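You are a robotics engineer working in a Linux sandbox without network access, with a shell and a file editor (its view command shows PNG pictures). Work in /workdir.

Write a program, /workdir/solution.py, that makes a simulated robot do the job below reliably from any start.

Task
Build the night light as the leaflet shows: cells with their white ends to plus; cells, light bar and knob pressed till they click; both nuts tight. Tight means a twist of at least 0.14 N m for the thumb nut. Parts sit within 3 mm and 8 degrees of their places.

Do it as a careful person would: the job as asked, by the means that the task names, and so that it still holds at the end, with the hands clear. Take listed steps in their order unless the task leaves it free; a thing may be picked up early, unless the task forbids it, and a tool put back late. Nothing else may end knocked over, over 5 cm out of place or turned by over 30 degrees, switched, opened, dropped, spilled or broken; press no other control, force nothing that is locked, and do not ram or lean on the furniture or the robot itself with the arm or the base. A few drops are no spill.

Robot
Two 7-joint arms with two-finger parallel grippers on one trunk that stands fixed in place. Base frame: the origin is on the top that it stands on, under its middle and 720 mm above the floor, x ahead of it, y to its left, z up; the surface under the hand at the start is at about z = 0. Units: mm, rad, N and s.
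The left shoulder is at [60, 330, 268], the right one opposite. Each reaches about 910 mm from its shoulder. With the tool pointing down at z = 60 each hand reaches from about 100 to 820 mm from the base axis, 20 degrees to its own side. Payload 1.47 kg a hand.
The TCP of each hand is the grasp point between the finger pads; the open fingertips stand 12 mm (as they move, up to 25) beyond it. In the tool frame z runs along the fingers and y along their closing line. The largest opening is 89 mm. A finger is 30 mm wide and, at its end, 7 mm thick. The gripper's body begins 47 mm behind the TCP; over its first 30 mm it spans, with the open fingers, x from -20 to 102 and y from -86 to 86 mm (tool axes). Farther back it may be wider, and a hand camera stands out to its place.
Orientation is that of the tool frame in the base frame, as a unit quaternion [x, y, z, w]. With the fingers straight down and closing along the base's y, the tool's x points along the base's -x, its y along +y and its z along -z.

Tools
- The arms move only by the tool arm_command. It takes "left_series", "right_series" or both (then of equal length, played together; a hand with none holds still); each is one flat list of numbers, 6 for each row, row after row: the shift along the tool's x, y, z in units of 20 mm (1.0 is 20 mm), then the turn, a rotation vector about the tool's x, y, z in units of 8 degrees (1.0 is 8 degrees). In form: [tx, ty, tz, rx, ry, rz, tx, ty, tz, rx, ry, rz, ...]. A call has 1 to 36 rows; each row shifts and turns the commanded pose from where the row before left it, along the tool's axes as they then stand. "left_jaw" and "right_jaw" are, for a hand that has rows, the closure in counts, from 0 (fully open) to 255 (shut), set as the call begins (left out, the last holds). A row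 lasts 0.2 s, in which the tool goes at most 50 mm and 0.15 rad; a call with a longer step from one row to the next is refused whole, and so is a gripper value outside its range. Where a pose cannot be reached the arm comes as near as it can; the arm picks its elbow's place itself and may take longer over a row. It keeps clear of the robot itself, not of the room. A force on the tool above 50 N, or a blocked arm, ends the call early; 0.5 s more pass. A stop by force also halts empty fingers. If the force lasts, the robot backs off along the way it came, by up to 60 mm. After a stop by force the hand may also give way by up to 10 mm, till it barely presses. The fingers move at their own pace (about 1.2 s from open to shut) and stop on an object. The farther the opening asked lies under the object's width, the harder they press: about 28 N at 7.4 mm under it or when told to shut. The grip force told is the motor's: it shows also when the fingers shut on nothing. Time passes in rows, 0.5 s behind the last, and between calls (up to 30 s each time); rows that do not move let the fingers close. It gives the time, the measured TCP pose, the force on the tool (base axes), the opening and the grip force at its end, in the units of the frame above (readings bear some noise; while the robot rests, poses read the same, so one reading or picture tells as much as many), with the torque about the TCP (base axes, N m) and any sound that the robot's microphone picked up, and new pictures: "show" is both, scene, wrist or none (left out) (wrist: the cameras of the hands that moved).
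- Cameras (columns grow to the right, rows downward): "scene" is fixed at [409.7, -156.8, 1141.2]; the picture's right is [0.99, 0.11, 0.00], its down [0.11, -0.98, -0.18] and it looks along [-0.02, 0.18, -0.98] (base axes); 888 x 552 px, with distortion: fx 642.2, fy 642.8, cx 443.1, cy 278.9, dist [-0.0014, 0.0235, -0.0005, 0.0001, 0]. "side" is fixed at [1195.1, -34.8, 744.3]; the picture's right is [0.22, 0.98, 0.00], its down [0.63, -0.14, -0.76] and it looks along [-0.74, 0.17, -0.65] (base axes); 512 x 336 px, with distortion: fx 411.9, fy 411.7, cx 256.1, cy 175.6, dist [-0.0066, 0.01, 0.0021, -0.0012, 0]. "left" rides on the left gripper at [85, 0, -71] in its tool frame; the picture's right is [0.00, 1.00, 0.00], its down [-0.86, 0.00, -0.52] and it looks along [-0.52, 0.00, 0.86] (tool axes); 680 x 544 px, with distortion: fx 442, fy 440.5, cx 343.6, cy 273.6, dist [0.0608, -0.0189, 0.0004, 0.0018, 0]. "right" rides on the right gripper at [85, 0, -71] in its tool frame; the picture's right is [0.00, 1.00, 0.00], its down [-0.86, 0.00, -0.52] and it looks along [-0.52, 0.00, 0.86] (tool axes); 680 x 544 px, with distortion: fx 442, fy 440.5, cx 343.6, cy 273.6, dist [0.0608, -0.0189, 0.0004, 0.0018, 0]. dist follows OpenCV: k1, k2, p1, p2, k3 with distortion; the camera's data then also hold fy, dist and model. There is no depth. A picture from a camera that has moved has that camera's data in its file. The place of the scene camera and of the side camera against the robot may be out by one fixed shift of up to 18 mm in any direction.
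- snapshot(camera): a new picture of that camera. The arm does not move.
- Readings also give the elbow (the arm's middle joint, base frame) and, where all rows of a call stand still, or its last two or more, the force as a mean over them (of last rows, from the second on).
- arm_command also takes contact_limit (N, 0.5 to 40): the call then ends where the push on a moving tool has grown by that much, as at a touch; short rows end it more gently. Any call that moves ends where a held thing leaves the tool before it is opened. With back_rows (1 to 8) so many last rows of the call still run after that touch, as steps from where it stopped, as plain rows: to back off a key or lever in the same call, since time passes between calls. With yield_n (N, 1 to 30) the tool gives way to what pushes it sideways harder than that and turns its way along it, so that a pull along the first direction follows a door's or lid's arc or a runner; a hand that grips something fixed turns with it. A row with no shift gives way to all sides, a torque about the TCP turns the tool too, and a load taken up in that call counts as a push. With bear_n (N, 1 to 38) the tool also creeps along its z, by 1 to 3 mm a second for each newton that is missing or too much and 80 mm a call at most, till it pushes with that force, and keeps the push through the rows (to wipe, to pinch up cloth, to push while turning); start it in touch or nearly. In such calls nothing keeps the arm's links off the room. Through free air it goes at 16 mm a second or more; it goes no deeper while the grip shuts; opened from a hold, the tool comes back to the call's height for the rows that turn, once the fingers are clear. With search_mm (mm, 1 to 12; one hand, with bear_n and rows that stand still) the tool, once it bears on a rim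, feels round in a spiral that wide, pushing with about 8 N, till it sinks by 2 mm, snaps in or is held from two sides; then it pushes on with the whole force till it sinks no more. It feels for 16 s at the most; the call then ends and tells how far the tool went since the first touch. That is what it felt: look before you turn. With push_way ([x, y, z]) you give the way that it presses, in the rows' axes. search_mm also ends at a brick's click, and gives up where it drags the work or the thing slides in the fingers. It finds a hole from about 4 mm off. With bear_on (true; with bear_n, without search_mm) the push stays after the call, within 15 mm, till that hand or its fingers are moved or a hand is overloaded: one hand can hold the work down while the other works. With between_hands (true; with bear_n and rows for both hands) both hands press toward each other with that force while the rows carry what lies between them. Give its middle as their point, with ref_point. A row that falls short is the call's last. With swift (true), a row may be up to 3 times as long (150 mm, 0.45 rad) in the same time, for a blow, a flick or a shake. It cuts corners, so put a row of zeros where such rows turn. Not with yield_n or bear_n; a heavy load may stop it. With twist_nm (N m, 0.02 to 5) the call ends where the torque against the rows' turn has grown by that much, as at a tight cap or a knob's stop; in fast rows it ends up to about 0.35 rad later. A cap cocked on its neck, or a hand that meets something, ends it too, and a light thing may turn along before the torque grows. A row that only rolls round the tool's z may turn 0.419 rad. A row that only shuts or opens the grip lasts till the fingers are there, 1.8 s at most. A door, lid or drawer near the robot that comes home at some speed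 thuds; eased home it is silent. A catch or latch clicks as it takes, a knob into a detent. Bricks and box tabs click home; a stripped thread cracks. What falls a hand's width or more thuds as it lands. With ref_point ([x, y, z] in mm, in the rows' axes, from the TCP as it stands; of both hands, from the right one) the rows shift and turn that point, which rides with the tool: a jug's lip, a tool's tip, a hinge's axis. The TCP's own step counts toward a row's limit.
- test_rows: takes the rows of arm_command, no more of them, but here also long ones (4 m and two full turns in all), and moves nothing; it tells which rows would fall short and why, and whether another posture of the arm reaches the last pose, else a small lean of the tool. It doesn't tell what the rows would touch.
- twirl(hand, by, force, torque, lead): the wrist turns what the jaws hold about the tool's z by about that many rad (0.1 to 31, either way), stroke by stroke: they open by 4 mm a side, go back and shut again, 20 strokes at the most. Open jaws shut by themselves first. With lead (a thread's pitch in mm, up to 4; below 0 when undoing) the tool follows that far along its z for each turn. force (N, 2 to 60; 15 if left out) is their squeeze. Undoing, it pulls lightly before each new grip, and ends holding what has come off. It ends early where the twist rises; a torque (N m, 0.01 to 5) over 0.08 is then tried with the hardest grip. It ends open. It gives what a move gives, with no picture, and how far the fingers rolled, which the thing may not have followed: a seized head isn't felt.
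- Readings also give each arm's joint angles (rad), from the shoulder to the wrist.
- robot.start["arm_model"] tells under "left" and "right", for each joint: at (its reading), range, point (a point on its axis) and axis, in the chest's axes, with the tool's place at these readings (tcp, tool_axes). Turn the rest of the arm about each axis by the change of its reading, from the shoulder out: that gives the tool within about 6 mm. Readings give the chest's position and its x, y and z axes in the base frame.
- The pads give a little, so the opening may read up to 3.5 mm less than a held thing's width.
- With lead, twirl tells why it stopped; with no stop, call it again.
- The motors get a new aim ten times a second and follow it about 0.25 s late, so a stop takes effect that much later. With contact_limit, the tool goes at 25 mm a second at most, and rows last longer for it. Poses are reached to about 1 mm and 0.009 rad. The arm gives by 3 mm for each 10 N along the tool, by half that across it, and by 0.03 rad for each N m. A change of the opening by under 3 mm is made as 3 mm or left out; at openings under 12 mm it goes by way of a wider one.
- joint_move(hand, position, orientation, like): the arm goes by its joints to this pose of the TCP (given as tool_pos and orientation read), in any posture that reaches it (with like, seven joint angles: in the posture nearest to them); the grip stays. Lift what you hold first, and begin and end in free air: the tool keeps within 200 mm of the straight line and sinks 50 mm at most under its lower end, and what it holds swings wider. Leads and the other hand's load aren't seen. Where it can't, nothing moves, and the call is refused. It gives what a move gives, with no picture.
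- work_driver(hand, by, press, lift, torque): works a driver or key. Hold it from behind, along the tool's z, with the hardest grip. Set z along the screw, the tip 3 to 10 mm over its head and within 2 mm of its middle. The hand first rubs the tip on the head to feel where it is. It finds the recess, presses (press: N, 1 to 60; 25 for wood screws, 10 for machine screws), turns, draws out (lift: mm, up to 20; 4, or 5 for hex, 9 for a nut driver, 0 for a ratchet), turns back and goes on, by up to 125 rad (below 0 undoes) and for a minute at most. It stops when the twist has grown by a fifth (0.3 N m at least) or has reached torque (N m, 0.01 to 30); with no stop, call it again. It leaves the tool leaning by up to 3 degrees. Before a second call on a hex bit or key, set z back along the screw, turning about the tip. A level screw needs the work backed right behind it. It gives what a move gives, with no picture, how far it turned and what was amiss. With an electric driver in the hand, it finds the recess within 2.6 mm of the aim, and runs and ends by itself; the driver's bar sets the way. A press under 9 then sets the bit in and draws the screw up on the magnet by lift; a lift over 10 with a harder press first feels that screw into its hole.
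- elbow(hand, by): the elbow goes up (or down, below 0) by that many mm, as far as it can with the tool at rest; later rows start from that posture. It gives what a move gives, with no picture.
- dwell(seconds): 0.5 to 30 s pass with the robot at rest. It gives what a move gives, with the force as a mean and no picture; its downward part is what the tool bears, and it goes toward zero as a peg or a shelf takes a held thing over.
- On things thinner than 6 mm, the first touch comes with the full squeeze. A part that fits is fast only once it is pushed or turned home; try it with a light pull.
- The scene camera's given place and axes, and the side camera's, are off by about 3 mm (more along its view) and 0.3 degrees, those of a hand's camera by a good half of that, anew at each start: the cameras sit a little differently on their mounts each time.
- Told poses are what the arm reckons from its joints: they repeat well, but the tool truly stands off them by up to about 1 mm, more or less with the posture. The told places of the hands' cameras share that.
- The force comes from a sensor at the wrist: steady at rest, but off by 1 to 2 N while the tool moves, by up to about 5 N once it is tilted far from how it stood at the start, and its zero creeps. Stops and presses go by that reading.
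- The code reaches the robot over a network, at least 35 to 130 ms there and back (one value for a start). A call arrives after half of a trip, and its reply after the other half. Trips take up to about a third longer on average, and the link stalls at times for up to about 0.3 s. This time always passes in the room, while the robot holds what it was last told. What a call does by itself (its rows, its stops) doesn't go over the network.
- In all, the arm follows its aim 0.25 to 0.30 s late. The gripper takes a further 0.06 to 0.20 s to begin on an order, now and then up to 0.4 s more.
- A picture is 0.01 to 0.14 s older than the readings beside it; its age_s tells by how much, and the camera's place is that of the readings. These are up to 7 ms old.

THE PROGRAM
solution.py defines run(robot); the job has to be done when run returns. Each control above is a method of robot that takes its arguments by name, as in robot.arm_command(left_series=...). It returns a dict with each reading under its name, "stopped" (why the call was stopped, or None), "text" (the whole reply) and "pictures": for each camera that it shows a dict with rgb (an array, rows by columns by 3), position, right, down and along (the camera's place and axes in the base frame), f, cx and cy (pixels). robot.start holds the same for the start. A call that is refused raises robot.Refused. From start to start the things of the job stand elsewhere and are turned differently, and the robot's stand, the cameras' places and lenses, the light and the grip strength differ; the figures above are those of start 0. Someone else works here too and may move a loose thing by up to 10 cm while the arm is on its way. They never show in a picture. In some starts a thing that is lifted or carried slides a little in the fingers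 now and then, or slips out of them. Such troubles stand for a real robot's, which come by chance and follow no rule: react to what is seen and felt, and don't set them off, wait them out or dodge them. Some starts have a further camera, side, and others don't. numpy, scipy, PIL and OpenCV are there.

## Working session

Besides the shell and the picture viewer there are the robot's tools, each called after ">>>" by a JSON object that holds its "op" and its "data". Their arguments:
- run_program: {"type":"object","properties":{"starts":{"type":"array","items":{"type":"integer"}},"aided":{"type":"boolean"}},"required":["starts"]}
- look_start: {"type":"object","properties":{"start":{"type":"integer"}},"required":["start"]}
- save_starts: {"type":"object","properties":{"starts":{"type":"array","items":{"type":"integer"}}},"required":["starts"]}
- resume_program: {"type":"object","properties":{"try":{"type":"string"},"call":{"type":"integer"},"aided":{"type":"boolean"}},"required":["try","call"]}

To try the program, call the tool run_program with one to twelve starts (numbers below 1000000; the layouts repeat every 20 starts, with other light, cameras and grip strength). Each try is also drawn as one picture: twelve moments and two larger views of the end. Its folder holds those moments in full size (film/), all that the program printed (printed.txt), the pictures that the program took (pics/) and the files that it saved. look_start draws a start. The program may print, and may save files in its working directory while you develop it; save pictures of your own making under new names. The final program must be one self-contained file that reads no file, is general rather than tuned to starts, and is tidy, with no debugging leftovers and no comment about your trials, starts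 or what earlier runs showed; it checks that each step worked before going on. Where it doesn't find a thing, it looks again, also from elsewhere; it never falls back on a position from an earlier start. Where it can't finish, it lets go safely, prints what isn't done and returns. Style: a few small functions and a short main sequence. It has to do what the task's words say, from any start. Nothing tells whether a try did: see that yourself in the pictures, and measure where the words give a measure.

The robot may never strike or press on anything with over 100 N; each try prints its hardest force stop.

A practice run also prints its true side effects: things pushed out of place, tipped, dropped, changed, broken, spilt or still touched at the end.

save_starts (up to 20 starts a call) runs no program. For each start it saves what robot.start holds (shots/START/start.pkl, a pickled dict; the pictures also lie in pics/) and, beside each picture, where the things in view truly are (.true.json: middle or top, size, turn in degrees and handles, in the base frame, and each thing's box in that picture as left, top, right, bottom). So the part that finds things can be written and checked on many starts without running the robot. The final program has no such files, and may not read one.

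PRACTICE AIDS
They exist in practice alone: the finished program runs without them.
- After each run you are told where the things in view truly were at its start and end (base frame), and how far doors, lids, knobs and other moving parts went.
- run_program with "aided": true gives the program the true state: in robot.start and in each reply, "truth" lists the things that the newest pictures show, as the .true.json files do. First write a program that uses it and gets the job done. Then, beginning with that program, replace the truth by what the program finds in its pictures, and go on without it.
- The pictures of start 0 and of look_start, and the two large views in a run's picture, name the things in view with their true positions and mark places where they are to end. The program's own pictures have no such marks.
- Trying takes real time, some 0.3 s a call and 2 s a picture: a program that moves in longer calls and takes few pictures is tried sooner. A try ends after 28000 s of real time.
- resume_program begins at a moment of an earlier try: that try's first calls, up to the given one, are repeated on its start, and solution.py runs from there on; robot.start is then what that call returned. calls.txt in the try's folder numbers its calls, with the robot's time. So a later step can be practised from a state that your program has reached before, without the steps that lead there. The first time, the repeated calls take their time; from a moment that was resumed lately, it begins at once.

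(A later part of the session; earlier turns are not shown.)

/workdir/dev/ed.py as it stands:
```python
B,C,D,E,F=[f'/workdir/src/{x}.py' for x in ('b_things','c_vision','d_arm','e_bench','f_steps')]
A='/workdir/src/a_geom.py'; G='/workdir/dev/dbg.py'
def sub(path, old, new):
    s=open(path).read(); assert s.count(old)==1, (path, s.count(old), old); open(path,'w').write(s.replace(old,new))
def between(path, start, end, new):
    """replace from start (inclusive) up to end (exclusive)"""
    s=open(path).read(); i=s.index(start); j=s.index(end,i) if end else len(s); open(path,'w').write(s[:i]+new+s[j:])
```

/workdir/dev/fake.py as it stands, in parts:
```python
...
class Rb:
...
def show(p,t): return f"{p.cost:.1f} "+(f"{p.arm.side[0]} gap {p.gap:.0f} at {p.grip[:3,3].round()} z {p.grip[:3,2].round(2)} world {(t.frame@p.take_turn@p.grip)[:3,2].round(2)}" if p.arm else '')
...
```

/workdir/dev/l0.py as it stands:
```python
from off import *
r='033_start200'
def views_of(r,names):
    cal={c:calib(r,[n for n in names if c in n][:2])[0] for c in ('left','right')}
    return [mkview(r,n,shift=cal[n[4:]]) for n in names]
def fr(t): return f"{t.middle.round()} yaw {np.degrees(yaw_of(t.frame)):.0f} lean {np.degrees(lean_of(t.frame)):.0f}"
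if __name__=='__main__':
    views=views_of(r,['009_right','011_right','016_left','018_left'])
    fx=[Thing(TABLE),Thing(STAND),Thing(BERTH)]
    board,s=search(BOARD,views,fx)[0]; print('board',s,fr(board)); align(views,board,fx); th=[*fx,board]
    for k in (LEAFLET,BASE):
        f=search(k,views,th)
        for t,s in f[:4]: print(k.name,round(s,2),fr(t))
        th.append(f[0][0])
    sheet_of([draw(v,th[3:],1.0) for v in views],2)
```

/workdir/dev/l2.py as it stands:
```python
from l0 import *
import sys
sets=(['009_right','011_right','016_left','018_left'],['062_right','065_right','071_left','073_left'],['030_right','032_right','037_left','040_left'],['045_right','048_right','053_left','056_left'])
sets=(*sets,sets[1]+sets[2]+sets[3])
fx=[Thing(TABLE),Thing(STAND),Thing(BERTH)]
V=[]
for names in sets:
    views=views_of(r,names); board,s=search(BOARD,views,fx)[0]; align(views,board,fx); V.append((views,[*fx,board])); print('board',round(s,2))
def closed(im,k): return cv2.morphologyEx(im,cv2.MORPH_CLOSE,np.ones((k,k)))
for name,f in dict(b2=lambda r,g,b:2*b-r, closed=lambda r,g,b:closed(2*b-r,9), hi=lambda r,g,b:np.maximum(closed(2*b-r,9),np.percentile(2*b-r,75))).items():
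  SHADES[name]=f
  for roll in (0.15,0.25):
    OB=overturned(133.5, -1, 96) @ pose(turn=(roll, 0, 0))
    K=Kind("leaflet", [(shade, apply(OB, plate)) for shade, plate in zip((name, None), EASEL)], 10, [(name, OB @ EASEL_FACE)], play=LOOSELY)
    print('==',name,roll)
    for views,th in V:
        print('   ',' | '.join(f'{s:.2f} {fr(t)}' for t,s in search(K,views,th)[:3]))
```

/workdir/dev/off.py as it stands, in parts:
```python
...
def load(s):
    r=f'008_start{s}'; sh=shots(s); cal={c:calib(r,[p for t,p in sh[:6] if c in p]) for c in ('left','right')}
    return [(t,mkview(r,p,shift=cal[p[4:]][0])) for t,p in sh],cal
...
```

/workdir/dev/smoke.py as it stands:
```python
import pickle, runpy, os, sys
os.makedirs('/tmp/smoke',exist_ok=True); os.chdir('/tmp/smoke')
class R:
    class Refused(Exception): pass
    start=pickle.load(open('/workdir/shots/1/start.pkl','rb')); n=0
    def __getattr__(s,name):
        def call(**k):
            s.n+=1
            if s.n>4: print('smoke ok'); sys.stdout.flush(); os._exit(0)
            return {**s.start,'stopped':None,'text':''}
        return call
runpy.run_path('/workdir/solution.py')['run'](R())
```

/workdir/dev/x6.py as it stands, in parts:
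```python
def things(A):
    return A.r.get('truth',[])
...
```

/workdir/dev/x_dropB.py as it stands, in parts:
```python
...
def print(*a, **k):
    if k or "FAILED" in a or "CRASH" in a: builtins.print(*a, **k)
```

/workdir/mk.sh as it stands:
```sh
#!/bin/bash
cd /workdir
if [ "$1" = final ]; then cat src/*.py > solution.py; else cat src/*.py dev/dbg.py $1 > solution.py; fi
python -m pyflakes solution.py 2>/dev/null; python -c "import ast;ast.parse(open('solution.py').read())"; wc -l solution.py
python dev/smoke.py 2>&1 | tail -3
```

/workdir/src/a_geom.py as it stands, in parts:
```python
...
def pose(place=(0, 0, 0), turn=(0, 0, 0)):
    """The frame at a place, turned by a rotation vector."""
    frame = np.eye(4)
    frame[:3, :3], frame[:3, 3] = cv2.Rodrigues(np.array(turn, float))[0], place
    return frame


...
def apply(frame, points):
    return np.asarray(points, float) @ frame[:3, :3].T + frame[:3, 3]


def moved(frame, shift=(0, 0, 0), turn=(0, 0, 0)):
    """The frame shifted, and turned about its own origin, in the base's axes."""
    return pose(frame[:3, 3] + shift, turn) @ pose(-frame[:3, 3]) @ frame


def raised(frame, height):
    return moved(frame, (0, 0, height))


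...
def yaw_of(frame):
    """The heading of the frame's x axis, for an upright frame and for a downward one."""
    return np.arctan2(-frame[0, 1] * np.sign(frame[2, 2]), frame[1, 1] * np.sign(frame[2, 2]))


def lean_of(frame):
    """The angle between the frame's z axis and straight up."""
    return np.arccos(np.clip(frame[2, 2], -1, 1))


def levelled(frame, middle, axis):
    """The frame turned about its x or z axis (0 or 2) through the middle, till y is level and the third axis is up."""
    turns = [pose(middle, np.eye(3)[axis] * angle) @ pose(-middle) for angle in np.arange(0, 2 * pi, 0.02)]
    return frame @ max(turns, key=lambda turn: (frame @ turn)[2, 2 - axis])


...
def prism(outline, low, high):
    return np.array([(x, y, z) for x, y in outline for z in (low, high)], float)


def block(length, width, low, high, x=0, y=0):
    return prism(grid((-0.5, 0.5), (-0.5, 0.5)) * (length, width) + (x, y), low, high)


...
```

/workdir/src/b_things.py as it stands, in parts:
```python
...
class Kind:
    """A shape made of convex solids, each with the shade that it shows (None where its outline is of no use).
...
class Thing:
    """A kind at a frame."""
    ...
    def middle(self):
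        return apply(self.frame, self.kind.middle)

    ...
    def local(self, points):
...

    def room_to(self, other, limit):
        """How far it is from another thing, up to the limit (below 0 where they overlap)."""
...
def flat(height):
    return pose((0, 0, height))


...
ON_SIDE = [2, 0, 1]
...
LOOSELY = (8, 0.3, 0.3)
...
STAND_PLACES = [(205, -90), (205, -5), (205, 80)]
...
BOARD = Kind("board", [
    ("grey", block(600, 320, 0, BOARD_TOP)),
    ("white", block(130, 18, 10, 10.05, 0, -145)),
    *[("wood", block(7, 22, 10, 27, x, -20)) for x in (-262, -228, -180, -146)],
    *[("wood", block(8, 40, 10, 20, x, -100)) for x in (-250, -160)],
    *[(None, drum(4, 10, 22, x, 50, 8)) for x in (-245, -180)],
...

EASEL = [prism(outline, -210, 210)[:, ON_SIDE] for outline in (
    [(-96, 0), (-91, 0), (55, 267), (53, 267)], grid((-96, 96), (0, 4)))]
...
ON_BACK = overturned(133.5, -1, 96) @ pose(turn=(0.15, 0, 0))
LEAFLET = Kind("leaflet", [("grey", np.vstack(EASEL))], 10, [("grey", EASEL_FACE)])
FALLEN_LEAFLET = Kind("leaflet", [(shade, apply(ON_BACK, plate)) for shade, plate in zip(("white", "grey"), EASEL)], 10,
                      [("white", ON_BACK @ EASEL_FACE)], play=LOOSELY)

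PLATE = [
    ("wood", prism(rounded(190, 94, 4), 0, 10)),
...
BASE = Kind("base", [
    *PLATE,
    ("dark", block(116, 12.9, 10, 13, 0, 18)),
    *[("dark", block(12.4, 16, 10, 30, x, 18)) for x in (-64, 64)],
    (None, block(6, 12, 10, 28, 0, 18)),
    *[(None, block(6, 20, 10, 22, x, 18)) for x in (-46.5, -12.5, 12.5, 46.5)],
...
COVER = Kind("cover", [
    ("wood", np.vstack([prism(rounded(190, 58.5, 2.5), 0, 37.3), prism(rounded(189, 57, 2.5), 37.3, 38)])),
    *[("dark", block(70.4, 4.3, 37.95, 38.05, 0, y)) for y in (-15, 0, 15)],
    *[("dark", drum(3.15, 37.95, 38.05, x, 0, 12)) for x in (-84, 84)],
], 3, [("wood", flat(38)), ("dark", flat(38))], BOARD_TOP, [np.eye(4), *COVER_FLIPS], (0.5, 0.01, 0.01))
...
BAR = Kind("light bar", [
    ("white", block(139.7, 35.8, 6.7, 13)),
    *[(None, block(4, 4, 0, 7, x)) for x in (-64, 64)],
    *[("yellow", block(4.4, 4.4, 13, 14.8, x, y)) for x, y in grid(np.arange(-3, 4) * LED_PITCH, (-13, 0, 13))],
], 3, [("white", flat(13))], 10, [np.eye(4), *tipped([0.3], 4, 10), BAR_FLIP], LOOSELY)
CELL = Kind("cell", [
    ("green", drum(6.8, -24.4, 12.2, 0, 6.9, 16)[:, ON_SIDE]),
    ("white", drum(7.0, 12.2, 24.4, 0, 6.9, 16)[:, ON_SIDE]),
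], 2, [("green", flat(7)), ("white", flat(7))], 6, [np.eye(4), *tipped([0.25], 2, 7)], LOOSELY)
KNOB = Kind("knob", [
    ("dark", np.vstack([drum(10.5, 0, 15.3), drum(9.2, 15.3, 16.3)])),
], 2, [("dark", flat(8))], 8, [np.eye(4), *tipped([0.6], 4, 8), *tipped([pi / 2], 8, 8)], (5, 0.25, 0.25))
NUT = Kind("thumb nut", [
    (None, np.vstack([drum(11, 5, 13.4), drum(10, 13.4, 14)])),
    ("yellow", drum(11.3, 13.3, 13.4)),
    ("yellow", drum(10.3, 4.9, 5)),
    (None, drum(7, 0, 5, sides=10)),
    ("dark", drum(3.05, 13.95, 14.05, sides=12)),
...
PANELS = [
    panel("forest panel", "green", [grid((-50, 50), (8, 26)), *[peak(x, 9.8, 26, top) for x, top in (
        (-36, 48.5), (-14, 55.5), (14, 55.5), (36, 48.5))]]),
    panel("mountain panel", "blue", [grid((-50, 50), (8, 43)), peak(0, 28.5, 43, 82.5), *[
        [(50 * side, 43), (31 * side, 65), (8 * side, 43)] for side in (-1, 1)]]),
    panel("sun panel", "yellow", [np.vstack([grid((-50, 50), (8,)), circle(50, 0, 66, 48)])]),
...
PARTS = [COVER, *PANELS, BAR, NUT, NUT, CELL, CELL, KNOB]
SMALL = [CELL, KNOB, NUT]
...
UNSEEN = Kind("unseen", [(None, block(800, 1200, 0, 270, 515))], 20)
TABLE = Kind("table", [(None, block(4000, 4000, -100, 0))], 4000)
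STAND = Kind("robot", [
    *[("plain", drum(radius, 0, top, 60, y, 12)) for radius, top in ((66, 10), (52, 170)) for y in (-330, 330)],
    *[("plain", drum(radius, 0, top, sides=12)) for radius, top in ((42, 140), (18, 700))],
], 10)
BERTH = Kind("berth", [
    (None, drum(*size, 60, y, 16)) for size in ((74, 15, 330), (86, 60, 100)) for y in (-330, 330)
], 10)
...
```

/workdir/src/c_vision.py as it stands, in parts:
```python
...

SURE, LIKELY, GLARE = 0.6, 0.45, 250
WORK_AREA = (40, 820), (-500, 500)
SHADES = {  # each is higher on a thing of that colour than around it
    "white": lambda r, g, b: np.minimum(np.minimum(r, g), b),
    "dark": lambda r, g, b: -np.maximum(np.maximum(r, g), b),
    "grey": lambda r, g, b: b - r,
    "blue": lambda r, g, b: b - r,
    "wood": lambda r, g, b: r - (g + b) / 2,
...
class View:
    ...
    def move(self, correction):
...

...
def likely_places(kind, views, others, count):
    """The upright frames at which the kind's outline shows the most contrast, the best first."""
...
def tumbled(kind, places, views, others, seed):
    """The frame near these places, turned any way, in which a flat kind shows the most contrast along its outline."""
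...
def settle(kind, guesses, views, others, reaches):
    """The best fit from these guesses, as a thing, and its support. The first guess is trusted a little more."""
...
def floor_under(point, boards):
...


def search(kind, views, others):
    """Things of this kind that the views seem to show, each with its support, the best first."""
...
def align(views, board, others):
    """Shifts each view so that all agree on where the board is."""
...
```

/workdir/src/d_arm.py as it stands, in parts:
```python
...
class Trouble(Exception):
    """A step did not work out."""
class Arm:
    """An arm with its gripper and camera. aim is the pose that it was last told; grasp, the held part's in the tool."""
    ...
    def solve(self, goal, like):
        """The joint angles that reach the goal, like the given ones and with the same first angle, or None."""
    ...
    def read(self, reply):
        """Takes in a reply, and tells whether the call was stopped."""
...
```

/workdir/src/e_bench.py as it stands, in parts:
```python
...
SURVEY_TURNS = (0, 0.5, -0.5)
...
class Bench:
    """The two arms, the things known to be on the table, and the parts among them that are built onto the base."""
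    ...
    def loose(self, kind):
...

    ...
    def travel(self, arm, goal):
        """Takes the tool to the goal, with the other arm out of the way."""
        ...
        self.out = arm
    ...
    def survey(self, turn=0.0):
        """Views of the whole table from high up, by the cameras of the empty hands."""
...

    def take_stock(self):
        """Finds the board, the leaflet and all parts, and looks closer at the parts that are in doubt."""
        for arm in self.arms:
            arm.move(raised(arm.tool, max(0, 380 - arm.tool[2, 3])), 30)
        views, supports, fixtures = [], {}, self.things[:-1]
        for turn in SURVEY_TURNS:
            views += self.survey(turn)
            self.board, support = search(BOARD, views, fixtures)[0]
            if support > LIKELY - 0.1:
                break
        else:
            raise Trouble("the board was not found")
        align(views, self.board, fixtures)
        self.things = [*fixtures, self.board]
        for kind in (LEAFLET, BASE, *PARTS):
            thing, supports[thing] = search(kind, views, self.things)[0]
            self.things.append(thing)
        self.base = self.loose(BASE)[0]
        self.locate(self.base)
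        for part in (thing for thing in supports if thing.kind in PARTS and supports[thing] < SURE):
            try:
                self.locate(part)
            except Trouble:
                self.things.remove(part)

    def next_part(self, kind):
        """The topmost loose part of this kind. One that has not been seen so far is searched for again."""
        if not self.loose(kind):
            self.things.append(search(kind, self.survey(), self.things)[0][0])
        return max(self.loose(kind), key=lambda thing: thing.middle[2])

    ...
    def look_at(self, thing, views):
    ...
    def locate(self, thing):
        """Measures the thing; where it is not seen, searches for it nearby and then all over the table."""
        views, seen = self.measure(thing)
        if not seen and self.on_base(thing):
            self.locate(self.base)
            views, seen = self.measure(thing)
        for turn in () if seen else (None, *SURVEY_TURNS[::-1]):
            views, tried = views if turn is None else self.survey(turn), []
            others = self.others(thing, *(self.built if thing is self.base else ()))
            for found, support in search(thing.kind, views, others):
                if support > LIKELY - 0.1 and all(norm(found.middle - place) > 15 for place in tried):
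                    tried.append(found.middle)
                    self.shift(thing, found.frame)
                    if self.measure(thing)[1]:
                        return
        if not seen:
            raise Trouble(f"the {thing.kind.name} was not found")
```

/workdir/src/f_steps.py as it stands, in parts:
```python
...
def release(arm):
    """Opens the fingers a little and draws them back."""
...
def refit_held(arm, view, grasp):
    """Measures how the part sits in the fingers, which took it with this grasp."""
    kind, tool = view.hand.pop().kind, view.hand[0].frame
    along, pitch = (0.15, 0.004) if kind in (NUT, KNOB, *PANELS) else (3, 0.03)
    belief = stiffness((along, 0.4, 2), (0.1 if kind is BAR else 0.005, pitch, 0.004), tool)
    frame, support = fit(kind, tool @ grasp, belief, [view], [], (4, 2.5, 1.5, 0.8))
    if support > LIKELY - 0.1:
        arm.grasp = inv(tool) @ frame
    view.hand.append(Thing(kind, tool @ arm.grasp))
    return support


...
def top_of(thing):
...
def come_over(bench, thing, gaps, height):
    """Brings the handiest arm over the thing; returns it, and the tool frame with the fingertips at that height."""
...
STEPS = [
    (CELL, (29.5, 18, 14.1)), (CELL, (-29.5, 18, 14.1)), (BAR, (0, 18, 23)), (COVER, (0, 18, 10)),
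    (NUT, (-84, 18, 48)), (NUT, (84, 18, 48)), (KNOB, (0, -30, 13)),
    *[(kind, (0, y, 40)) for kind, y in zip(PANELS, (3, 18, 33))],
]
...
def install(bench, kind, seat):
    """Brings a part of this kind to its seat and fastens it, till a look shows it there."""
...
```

```bash
cd /workdir/dev; python - <<'EOF'
s=open('l2.py').read()
s=s.replace("dict(b2=lambda r,g,b:2*b-r, closed=lambda r,g,b:closed(2*b-r,9), hi=lambda r,g,b:np.maximum(closed(2*b-r,9),np.percentile(2*b-r,75)))","dict(white=SHADES['white'],b2=lambda r,g,b:2*b-r, hi=lambda r,g,b:np.maximum(2*b-r,np.percentile(2*b-r,75)), whi=lambda r,g,b:np.maximum(b,np.percentile(b,75)))").replace("(0.15,0.25)","(0,)")
open('l2.py','w').write(s)
EOF
python l2.py
```

```text
board 0.41
board 0.43
board 0.57
board 0.32
board 0.42
== white 0
    0.24 [457. -56. 107.] yaw -136 lean 3 | 0.24 [593. 254. 101.] yaw -68 lean 2 | 0.23 [ 401. -110.  111.] yaw -136 lean 2
    0.24 [440. -72. 107.] yaw -136 lean 2 | 0.24 [461. -51. 110.] yaw -137 lean 4 | 0.22 [ 400. -111.  110.] yaw -136 lean 2
    0.41 [646. 318.  96.] yaw -86 lean 2 | 0.15 [663. 214.  91.] yaw -80 lean 2 | 0.12 [620. -30.  96.] yaw 60 lean 1
    0.90 [737. 251. 109.] yaw -169 lean 3 | 0.24 [ 368. -145.  115.] yaw -134 lean 3 | 0.24 [437. -78. 113.] yaw -135 lean 2
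    0.16 [753. -28. 111.] yaw -83 lean 3 | 0.15 [434. -80. 110.] yaw -136 lean 1 | 0.15 [ 399. -113.  114.] yaw -136 lean 1
== b2 0
    0.20 [ 397. -112.  115.] yaw -136 lean 3 | 0.20 [401. -70. 106.] yaw 45 lean 4 | 0.11 [ 208. -196.  108.] yaw 53 lean 4
    0.22 [ 398. -113.  113.] yaw -136 lean 2 | 0.16 [382. -73.  97.] yaw 38 lean 2 | 0.15 [415. -81. 115.] yaw 51 lean 2
    0.28 [360. -22. 101.] yaw 45 lean 5 | 0.16 [530. 207.  99.] yaw 75 lean 5 | 0.10 [480.  30. 107.] yaw 67 lean 0
    0.89 [737. 251. 109.] yaw -169 lean 3 | 0.14 [390. -71. 105.] yaw 38 lean 0 | 0.12 [439. -51. 106.] yaw 58 lean 4
    0.19 [425. -85. 119.] yaw -137 lean 4 | 0.16 [ 399. -114.  115.] yaw -135 lean 2 | 0.16 [662. 209.  96.] yaw -82 lean 2
== hi 0
    0.73 [742. 333.  96.] yaw 7 lean 0 | 0.30 [673. 308.  93.] yaw -88 lean 0 | 0.21 [590. 248. 104.] yaw -67 lean 1
    0.29 [651. 318.  96.] yaw -84 lean 1 | 0.18 [641. 410.  96.] yaw -83 lean 1 | 0.09 [361. -90. 106.] yaw -134 lean 0
    0.22 [662. 259.  96.] yaw -76 lean 0 | 0.17 [631. 409.  96.] yaw -83 lean 0 | 0.05 [660. 211.  96.] yaw -82 lean 1
    0.88 [737. 251. 107.] yaw -168 lean 4 | 0.16 [759. 139.  96.] yaw 8 lean 1 | 0.12 [572. 233. 109.] yaw 12 lean 3
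    0.15 [631. 410.  96.] yaw -83 lean 1 | 0.12 [740. 249.  96.] yaw -172 lean 0 | 0.10 [639. 318.  97.] yaw -83 lean 1
== whi 0
    0.73 [742. 333.  96.] yaw 7 lean 0 | 0.29 [672. 308.  94.] yaw -88 lean 1 | 0.25 [580. 312.  96.] yaw 7 lean 1
    0.29 [651. 318.  96.] yaw -84 lean 1 | 0.24 [703. 278.  96.] yaw 83 lean 2 | 0.17 [641. 410.  96.] yaw -83 lean 1
    0.14 [631. 410.  96.] yaw -83 lean 0 | 0.09 [519. 109. 105.] yaw 45 lean 1 | 0.06 [660. 210.  94.] yaw -82 lean 0
    0.89 [737. 251. 108.] yaw -168 lean 4 | 0.17 [758. 140.  95.] yaw 8 lean 1 | 0.13 [770. 351.  96.] yaw -172 lean 0
    0.16 [631. 410.  96.] yaw -83 lean 1 | 0.15 [715. 347.  97.] yaw -170 lean 1 | 0.11 [740. 250.  97.] yaw -172 lean 1
```

```bash
cd /workdir/dev; python - <<'EOF'
s=open('l2.py').read()
s=s[:s.index('def closed')]+'''
SHADES['b2']=lambda r,g,b:2*b-r
SHADES['hi']=lambda r,g,b:np.maximum(b,np.percentile(b,70))
SHADES['b']=lambda r,g,b:b
for name in ('white','b2','hi'):
    K=Kind("leaflet", [(name, block(420,304,-2,2))], 10, [(name, flat(0))], 120, play=LOOSELY)
    print('==',name)
    for views,th in V:
        t0=time.time(); places=[raised(p,120) for p in likely_places(K,views,th,6)]
        f=[settle(K,[tumbled(K,places,views,th,seed)],views,th,(20,10,2,1)) for seed in range(4)]
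        print('   ',' | '.join(f'{s:.2f} {t.middle.round()} n {(t.frame[:3,2]*np.sign(t.frame[2,2])).round(2)}' for t,s in sorted(f,key=lambda p:-p[1])[:3]),round(time.time()-t0))
'''
open('l3.py','w').write(s)
EOF
python l3.py
```

```text
board 0.41
board 0.43
board 0.57
board 0.32
board 0.42
== white
    0.23 [412. -91.  71.] n [ 0.2  -0.12  0.97] | 0.19 [ 341. -160.   80.] n [ 0.22 -0.14  0.97] | 0.10 [ 289. -173.   91.] n [ 0.26 -0.29  0.92] 4
    0.22 [ 345. -145.   39.] n [-0.01  0.07  1.  ] | 0.20 [414. -94.  57.] n [ 0.12 -0.17  0.98] | 0.10 [ 288. -175.   88.] n [ 0.26 -0.28  0.92] 3
    0.12 [ 525. -174.  128.] n [-0.2   0.54  0.82] | 0.12 [598. -94.  57.] n [-0.14 -0.1   0.99] | 0.12 [653. -82.  81.] n [-0.13  0.31  0.94] 3
    0.32 [ 419. -107.   24.] n [ 0.13 -0.13  0.98] | 0.12 [641. -51.  88.] n [-0.3  -0.01  0.95] | 0.11 [424. -87.  43.] n [ 0.1  -0.15  0.98] 3
    0.13 [636. -50. 107.] n [-0.4   0.03  0.92] | 0.13 [642. -52.  91.] n [-0.3  -0.05  0.95] | 0.12 [641. -51.  89.] n [-0.32  0.02  0.95] 8
== b2
    0.26 [394. -62.  68.] n [-0.25  0.29  0.92] | 0.23 [389. -63.  75.] n [-0.21  0.26  0.94] | 0.22 [424. -70.  45.] n [0.09 0.06 0.99] 3
    0.33 [380. -49.  46.] n [ 0.17 -0.18  0.97] | 0.29 [382. -48.  50.] n [ 0.21 -0.2   0.96] | 0.26 [379. -57.  64.] n [ 0.27 -0.25  0.93] 3
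    0.21 [389. -81.  79.] n [-0.33  0.25  0.91] | 0.21 [386. -84.  79.] n [-0.33  0.25  0.91] | 0.21 [388. -81.  76.] n [-0.33  0.26  0.91] 3
    0.27 [385. -52.  67.] n [ 0.29 -0.27  0.92] | 0.27 [385. -52.  66.] n [ 0.28 -0.26  0.92] | 0.25 [389. -68.  71.] n [-0.28  0.28  0.92] 3
    0.22 [383. -48.  50.] n [ 0.21 -0.2   0.96] | 0.20 [388. -69.  67.] n [-0.26  0.3   0.92] | 0.18 [388. -69.  69.] n [-0.25  0.31  0.92] 10
== hi
    0.87 [689. 292. 121.] n [ 0.05 -0.29  0.95] | 0.73 [687. 301.  74.] n [ 0.02 -0.06  1.  ] | 0.55 [752. 251.  53.] n [0.01 0.05 1.  ] 4
    0.40 [732. 266.  45.] n [0.01 0.12 0.99] | 0.25 [659. 311.  62.] n [0.29 0.   0.96] | 0.23 [657. 309.  66.] n [ 0.34 -0.01  0.94] 4
    0.35 [656. 311.  39.] n [0.04 0.13 0.99] | 0.32 [656. 316.  52.] n [0.16 0.04 0.99] | 0.12 [656. 310.  80.] n [ 0.36 -0.08  0.93] 4
    0.68 [735. 259. 111.] n [ 0.18 -0.39  0.9 ] | 0.65 [732. 265.  97.] n [ 0.25 -0.37  0.89] | 0.12 [655. 304. 101.] n [ 0.4  -0.14  0.91] 4
    0.79 [736. 256. 123.] n [ 0.07 -0.39  0.92] | 0.18 [657. 310.  62.] n [0.32 0.   0.95] | 0.16 [651. 305.  85.] n [ 0.33 -0.11  0.94] 10
```

```bash
cd /workdir; PYTHONPATH=dev python - <<'EOF'
from ed import *
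between(B,'EASEL = [','PLATE = [','''LEAFLET = Kind("leaflet", [
    ("grey", prism([(-96, 0), (96, 0), (55, 267), (53, 267)], -210, 210)[:, ON_SIDE]),
], 10, [("grey", pose((0, -21.5, 133.5), (np.arctan2(267, 149), 0, 0)))])

''')
sub(C,'SURE, LIKELY, GLARE = 0.6, 0.45, 250','SURE, LIKELY, FAINT = 0.6, 0.45, 0.35  # shares of an outline that lie on edges\nGLARE = 250')
between(E,'    def take_stock(self):','    def next_part(self','''    def find_fixtures(self):
        """Surveys the table, and again from elsewhere till the board and the leaflet show. Returns the views."""
        views, known = [], self.things[:-1]
        for turn in SURVEY_TURNS:
            views += self.survey(turn)
            found = [board for board, support in search(BOARD, views, known)[:1] if support > FAINT]
            if found:
                align(views, found[0], known)
                found += [leaflet for leaflet, support in search(LEAFLET, views, known + found)[:1] if support > FAINT]
            if len(found) == 2:
                break
        if not found:
            raise Trouble("the board was not found")
        self.board, self.things = found[0], known + found
        return views

    def take_stock(self):
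        """Finds the base and all parts, and looks closer at those that are in doubt."""
        for arm in self.arms:
            arm.move(raised(arm.tool, max(0, 380 - arm.tool[2, 3])), 30)
        views, supports = self.find_fixtures(), {}
        for kind in (BASE, *PARTS):
            thing, supports[thing] = search(kind, views, self.things)[0]
            self.things.append(thing)
        if not self.loose(LEAFLET) and min(supports.values()) < FAINT:
            self.things.append(Thing(UNSEEN))
            raise Trouble("the leaflet is not standing and may be lying on parts that do not show")
        self.base = self.loose(BASE)[0]
        self.locate(self.base)
        for part in (thing for thing in supports if thing.kind in PARTS and supports[thing] < SURE):
            try:
                self.locate(part)
            except Trouble:
                self.things.remove(part)

''')
sub(E,'support > LIKELY - 0.1 and','support > FAINT and')
sub(F,'support > LIKELY - 0.1:','support > FAINT:')
EOF
grep -n "LIKELY - " src/*.py; ./mk.sh; cd dev; cat > l4.py <<'EOF'
from l0 import *
sets=(['009_right','011_right','016_left','018_left'],['062_right','065_right','071_left','073_left'],['030_right','032_right','037_left','040_left'],['045_right','048_right','053_left','056_left'])
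fx=[Thing(TABLE),Thing(STAND),Thing(BERTH)]
for names in (*sets,sets[1]+sets[2],sets[1]+sets[2]+sets[3]):
    views=views_of(r,names); board,s=search(BOARD,views,fx)[0]; align(views,board,fx); th=[*fx,board]
    t,q=search(LEAFLET,views,th)[0]; print('board',round(s,2),'leaflet',round(q,2),fr(t))
for k in (BASE,*PARTS):
    t,q=search(k,views,th)[0]; th.append(t); print(k.name,round(q,2),fr(t))
EOF
python l4.py
cd ..; python - <<'EOF'
import json,glob,numpy as np
for s in range(20):
    out={}
    for f in glob.glob(f'shots/{s}/pics/*.true.json')+glob.glob(f'shots/{s+20}/pics/*.true.json'):
        for t in json.load(open(f))['things']: out[(t['name'],tuple(np.round(np.array(t['centre'])/5)))]=t
    T=list(out.values()); b=[t for t in T if 'board' in t['name']][0]; a=np.radians(b['yaw']); R=np.array([[np.cos(a),np.sin(a)],[-np.sin(a),np.cos(a)]])
    line=f"{s:2d} B{b['centre'][0]:.0f},{b['centre'][1]:.0f},{b['yaw']:.0f}"
    for n in ('leaflet','cover','bar','cell','knob'):
        for t in T:
            if n in t['name']:
                u,v=R@(np.array(t['centre'][:2])-b['centre'][:2]); line+=f" {n[:2]}({u:.0f},{v:.0f},{(t['yaw']-b['yaw']+180)%360-180:.0f})"
    print(line)
EOF
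```

```text
1620 solution.py
smoke ok
board 0.41 leaflet 0.0 [529.  78. 143.] yaw 60 lean 0
board 0.43 leaflet 0.0 [791. 179. 133.] yaw 150 lean 0
board 0.57 leaflet 0.0 [722. 340. 134.] yaw 82 lean 0
board 0.32 leaflet 0.0 [780. 350. 133.] yaw 83 lean 0
board 0.5 leaflet 0.0 [780. 181. 134.] yaw 150 lean 0
board 0.42 leaflet 0.0 [780. 351. 133.] yaw 82 lean 0
base 0.79 [441. -15.  39.] yaw 45 lean 0
cover 0.82 [316.  88.  28.] yaw 39 lean 0
forest panel 0.23 [ 179. -217.   28.] yaw 100 lean 0
mountain panel 0.13 [ 50. -35.  41.] yaw 18 lean 0
sun panel 0.18 [617. 311.  58.] yaw -19 lean 0
light bar 0.79 [ 293. -245.   19.] yaw 59 lean 10
thumb nut 0.87 [ 211. -132.   28.] yaw -0 lean 0
thumb nut 0.83 [256. -86.  28.] yaw 1 lean 0
cell 0.86 [ 522. -136.    8.] yaw -138 lean 3
cell 0.33 [540. -87.  15.] yaw -144 lean 22
knob 0.92 [156. -63.  17.] yaw -4 lean 3
 0 B417,7,45 co(-15,131,-6) ba(-267,-88,-166) ce(-322,28,-124) ce(-28,-173,177) kn(-235,137,41)
 1 B490,100,90 le(-112,318,4) co(-13,77,170) ba(-151,-61,72) ce(-342,13,36) ce(-243,-39,88) kn(-203,159,-82)
 2 B417,7,45 le(78,305,-1) co(35,117,-168) ba(-247,-122,-56) ce(-341,-25,163) ce(-359,113,92) kn(-159,-170,149)
 3 B417,7,45 le(76,305,-3) co(-0,105,0) ba(-256,-106,178) ce(-326,13,39) ce(-246,116,-69) kn(-42,-154,-109)
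 4 B417,7,45 le(102,308,1) co(20,119,177) ba(-141,-79,-102) ce(-390,-37,92) ce(-308,45,-176) kn(-114,128,-2)
 5 B490,0,90 le(-31,309,4) co(35,123,16) ba(-162,-45,101) ce(-338,-37,-115) ce(-164,110,-125) kn(-213,-173,171)
 6 B490,100,90 le(-33,294,-2) co(-0,105,0) ba(-205,-100,0) ce(-253,-39,-4) ce(-281,-122,-80) kn(-311,50,138)
 7 B490,0,90 le(-37,314,-1) co(-31,116,-22) ba(-155,-123,-176) ce(-343,22,116) ce(-216,125,-167) kn(-208,-63,-170)
 8 B490,100,90 le(-95,319,2) co(-0,105,0) ba(15,-154,3) ce(-257,-37,21) ce(-201,138,50) ce(-258,-37,21) kn(93,174,179)
 9 B490,0,90 le(33,286,-3) co(-0,105,0) ba(-160,-137,-168) ce(-324,11,122) ce(-307,109,8) kn(-272,-77,67)
10 B453,42,45 le(-34,305,2) co(-13,-136,-171) ba(-157,-141,100) ce(-292,-13,-22) ce(11,195,25) kn(-61,49,-141)
11 B490,100,90 le(-42,295,1) co(-0,105,0) ba(-287,-148,92) ce(-315,2,86) ce(-211,-83,154) kn(-315,112,108)
12 B490,100,90 le(-53,286,-1) co(-0,105,0) ba(20,-163,-36) ce(-315,17,96) ce(-239,-201,179) ce(-315,18,96) kn(-208,141,35)
13 B417,7,45 le(21,303,6) co(-0,105,0) ba(-33,-159,40) ce(-340,22,34) ce(-183,-42,-43) kn(-282,-135,-87)
14 B417,7,45 le(132,305,6) co(-25,96,18) ba(-149,-120,-108) ce(-320,11,-20) ce(-336,45,-49) kn(-273,174,179)
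15 B417,7,45 le(21,302,1) co(21,107,30) ba(-308,-117,-89) ce(-311,-4,166) ce(-147,-181,-70) kn(-125,169,-84)
16 B453,42,45 le(58,304,1) co(-50,131,-171) ba(-249,-92,-157) ce(-334,34,-151) ce(148,-74,-93) kn(-241,9,79)
17 B417,7,45 le(101,306,-3) co(-18,95,167) ba(-164,-164,35) ce(-368,-82,-48) ce(-84,-148,90) kn(-211,-13,19)
18 B490,100,90 le(-93,324,2) co(-0,105,0) ba(11,-179,23) ce(-322,-18,178) ce(-235,-78,133) kn(-104,-173,16)
19 B490,100,90 le(-57,300,-4) co(-25,108,-23) ba(-252,-94,-115) ce(-338,-46,-91) ce(-222,134,-10) kn(-156,-150,-128)
```

```bash
cd /workdir/dev; cat > synth.py <<'EOF'
"""kinematic dry run of the real steps on random layouts"""
import os
os.environ['OMP_NUM_THREADS']=os.environ['OPENBLAS_NUM_THREADS']='1'
import fake, off
from fake import *
G=off.__dict__
BOARDS=[(417,7,45),(453,42,45),(490,0,90),(490,100,90)]
def layout(seed):
    d=np.random.default_rng(seed); x,y,a=BOARDS[d.choice(4,p=(.35,.1,.2,.35))]; Bf=pose((x,y,0),(0,0,np.radians(a)))
    board=Thing(BOARD,Bf); fix=[Thing(STAND)]
    while True:
        lf=Thing(LEAFLET,Bf@pose((d.uniform(-115,135),d.uniform(286,324),0),(0,0,d.uniform(-.1,.1))))
        if lf.room_to(fix[0],8)>=8: break
    th=[board,lf,Thing(BASE,Bf@pose((0,-30,10)))]+[Thing(k,Bf@pose((*p,14))) for k,p in zip(PANELS,STAND_PLACES)]+[Thing(NUT,Bf@pose((u,50,22))) for u in (-245,-180)]
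    for k,home,keep in ((COVER,(0,105),.4),(BAR,(-205,-100),.05),(CELL,(-245,-20),0),(CELL,(-163,-20),0),(KNOB,(-120,50),0)):
        for _ in range(500):
            if k is COVER and d.random()<keep: p,yaw=home,0
            elif d.random()<(.2 if k is COVER else .3): p,yaw=(d.uniform(-390,170),d.uniform(-200,195)),d.uniform(0,2*pi)
            else: p,yaw=home+d.normal(0,1,2)*((30,20) if k is COVER else (80,80)),d.uniform(0,2*pi)
            if p[1]<-205: continue
            F=Bf@pose((*p,0),(0,0,yaw)); t=Thing(k,raised(F,floor_under(apply(F,k.middle),[board])-(6.7 if False else 0)))
            if k is KNOB and d.random()<.2: t.frame=t.frame@pose((0,0,10.5),(pi/2,0,0))@pose((0,0,-8))
            if k is BAR and t.room_to(board,0)<-1: t.frame=raised(t.frame,5)
            if t.middle[0]>70 and t.room_to(board,0)>-1.5 and all(t.room_to(o,8)>=8 for o in th[1:]+fix): th.append(t); break
        else: raise SystemExit('no room')
    return th
LOG=[]
def settle_down(b,t):
    F=t.frame; m=t.middle; z=floor_under(m,[b.board]); lean=lean_of(F)
    if t.kind in SMALL: F=levelled(F,t.kind.middle,0 if t.kind is CELL else 2); lean=lean_of(F)
    if lean<.6 or t.kind is CELL: N_=pose((0,0,z),(0,0,np.arctan2(F[1,0],F[0,0])))
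    elif t.kind in (KNOB,NUT) and lean<2.4: N_=pose((0,0,z+10.5),(0,0,np.arctan2(F[1,0],F[0,0])))@pose(turn=(pi/2,0,0))@pose((0,0,-8))
    else: return
    t.frame=moved(N_,(m-apply(N_,t.kind.middle))*(1,1,0))
def k_take(b,t,p):
    a=p.arm; goal=t.frame@p.take_turn@p.grip; a.move(goal); a.gap=p.width; a.held,a.taken_at,a.grasp=t,goal,inv(goal)@t.frame@p.take_turn
    LOG.append(f"{t.kind.name[:3]}:{a.side[0]}{p.cost:.0f}")
_sd=set_down
def k_set_down(b,a,tool):
    t=a.held; b.travel(a,raised(tool,35)); a.move(tool); release(a); settle_down(b,t); LOG.append('>')
def k_sink(a,seated,slack): a.move(seated); return True
def k_locate(b,t): b.look_at(t,b.look_at(t,[]))
def k_press(b,t): a,_=come_over(b,t,(0,0),top_of(t)); a.move(raised(a.tool,45)); return True
def k_tighten(b,t): a,_=come_over(b,t,(32,22),64); a.move(raised(a.tool,45)); return True
def k_move(a,g,*x,**k):
    q=a.solve(g,a.joints)
    if q is not None: a.joints=q
    a.tool=a.aim=g
G.update(take=k_take,set_down=k_set_down,sink=k_sink,refit_held=lambda *a:1,tap_rim=lambda *a:None,print=lambda *a:LOG.append('!!'+str(a[0])+'!!'))
G['FASTEN'].update({CELL:k_press,BAR:k_press,KNOB:k_press,NUT:k_tighten})
Bench.locate=k_locate; Bench.refit=lambda *a,**k:True; Arm.reach=k_move; Arm.touch=lambda a,s:k_move(a,moved(a.aim,s))
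def bench_of(seed):
    b=Bench(Rb(1+seed%19))
    for a in b.arms: a.move(raised(a.tool,380-a.tool[2,3]))
    b.survey(); b.things.pop(); b.things+=layout(seed); b.base=b.loose(BASE)[0]; b.board=b.loose(BOARD)[0]; return b
def describe(b):
    return f"B{b.board.frame[:2,3].round()} "+' '.join(f"{t.kind.name[:3]}({b.board.local(t.middle)[0]:.0f},{b.board.local(t.middle)[1]:.0f},{np.degrees(yaw_of(inv(b.board.frame)@t.frame)):.0f})" for t in b.things if t.kind in (LEAFLET,COVER,BAR,CELL,KNOB))
def dry(seed,n=7):
    LOG.clear(); t0=time.time(); b=bench_of(seed); head=describe(b); ok='ok'
    try:
        b.locate(b.base)
        for kind,place in STEPS[:n]: install(b,kind,pose(place))
    except Trouble as e: ok=f'FAIL {e}'
    return f"{seed} {ok} | {' '.join(LOG)} | {time.time()-t0:.0f}s"+(f" | {head}" if '!!' in ''.join(LOG) or ok!='ok' else '')
if __name__=='__main__':
    for seed in (range(*map(int,sys.argv[1].split(':'))) if ':' in sys.argv[1] else map(int,sys.argv[1:])): print(dry(seed,10 if seed%4==0 else 7),flush=True)
EOF
timeout 500 python synth.py 0:6:2 > /tmp/s0.txt 2>&1 & timeout 500 python synth.py 1:6:2 > /tmp/s1.txt 2>&1; wait; cat /tmp/s0.txt /tmp/s1.txt
```

```text
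0 ok | cel:l0 > cel:l1 cel:r6 lig:r1 cov:r0 thu:r0 thu:r0 kno:r1 for:l0 mou:l2 sun:l0 | 29s
2 ok | cel:l1 > cel:l1 cel:l1 lig:r2 cov:r0 thu:l1 thu:l0 kno:l0 | 29s
4 ok | cel:r1 cel:r4 lig:r0 cov:r0 thu:r0 thu:l1 kno:l0 for:l1 mou:l3 sun:l0 | 18s
1 ok | cel:r2 cel:r3 > cel:r1 lig:r0 cov:r1 thu:r0 thu:r0 kno:r0 | 14s
3 ok | cel:l10 cel:l1 lig:l0 cov:l1 thu:l0 thu:l0 kno:l0 | 15s
5 ok | cel:r2 cel:r2 > cel:r1 lig:r0 cov:r0 thu:r0 thu:l1 kno:l0 | 17s
```

```bash
cd /workdir/dev; (nohup python synth.py 6:300:2 > /tmp/s0.txt 2>&1 &) ; (nohup python synth.py 7:300:2 > /tmp/s1.txt 2>&1 &); cd ..; ./mk.sh
```

```text
1620 solution.py
smoke ok
```

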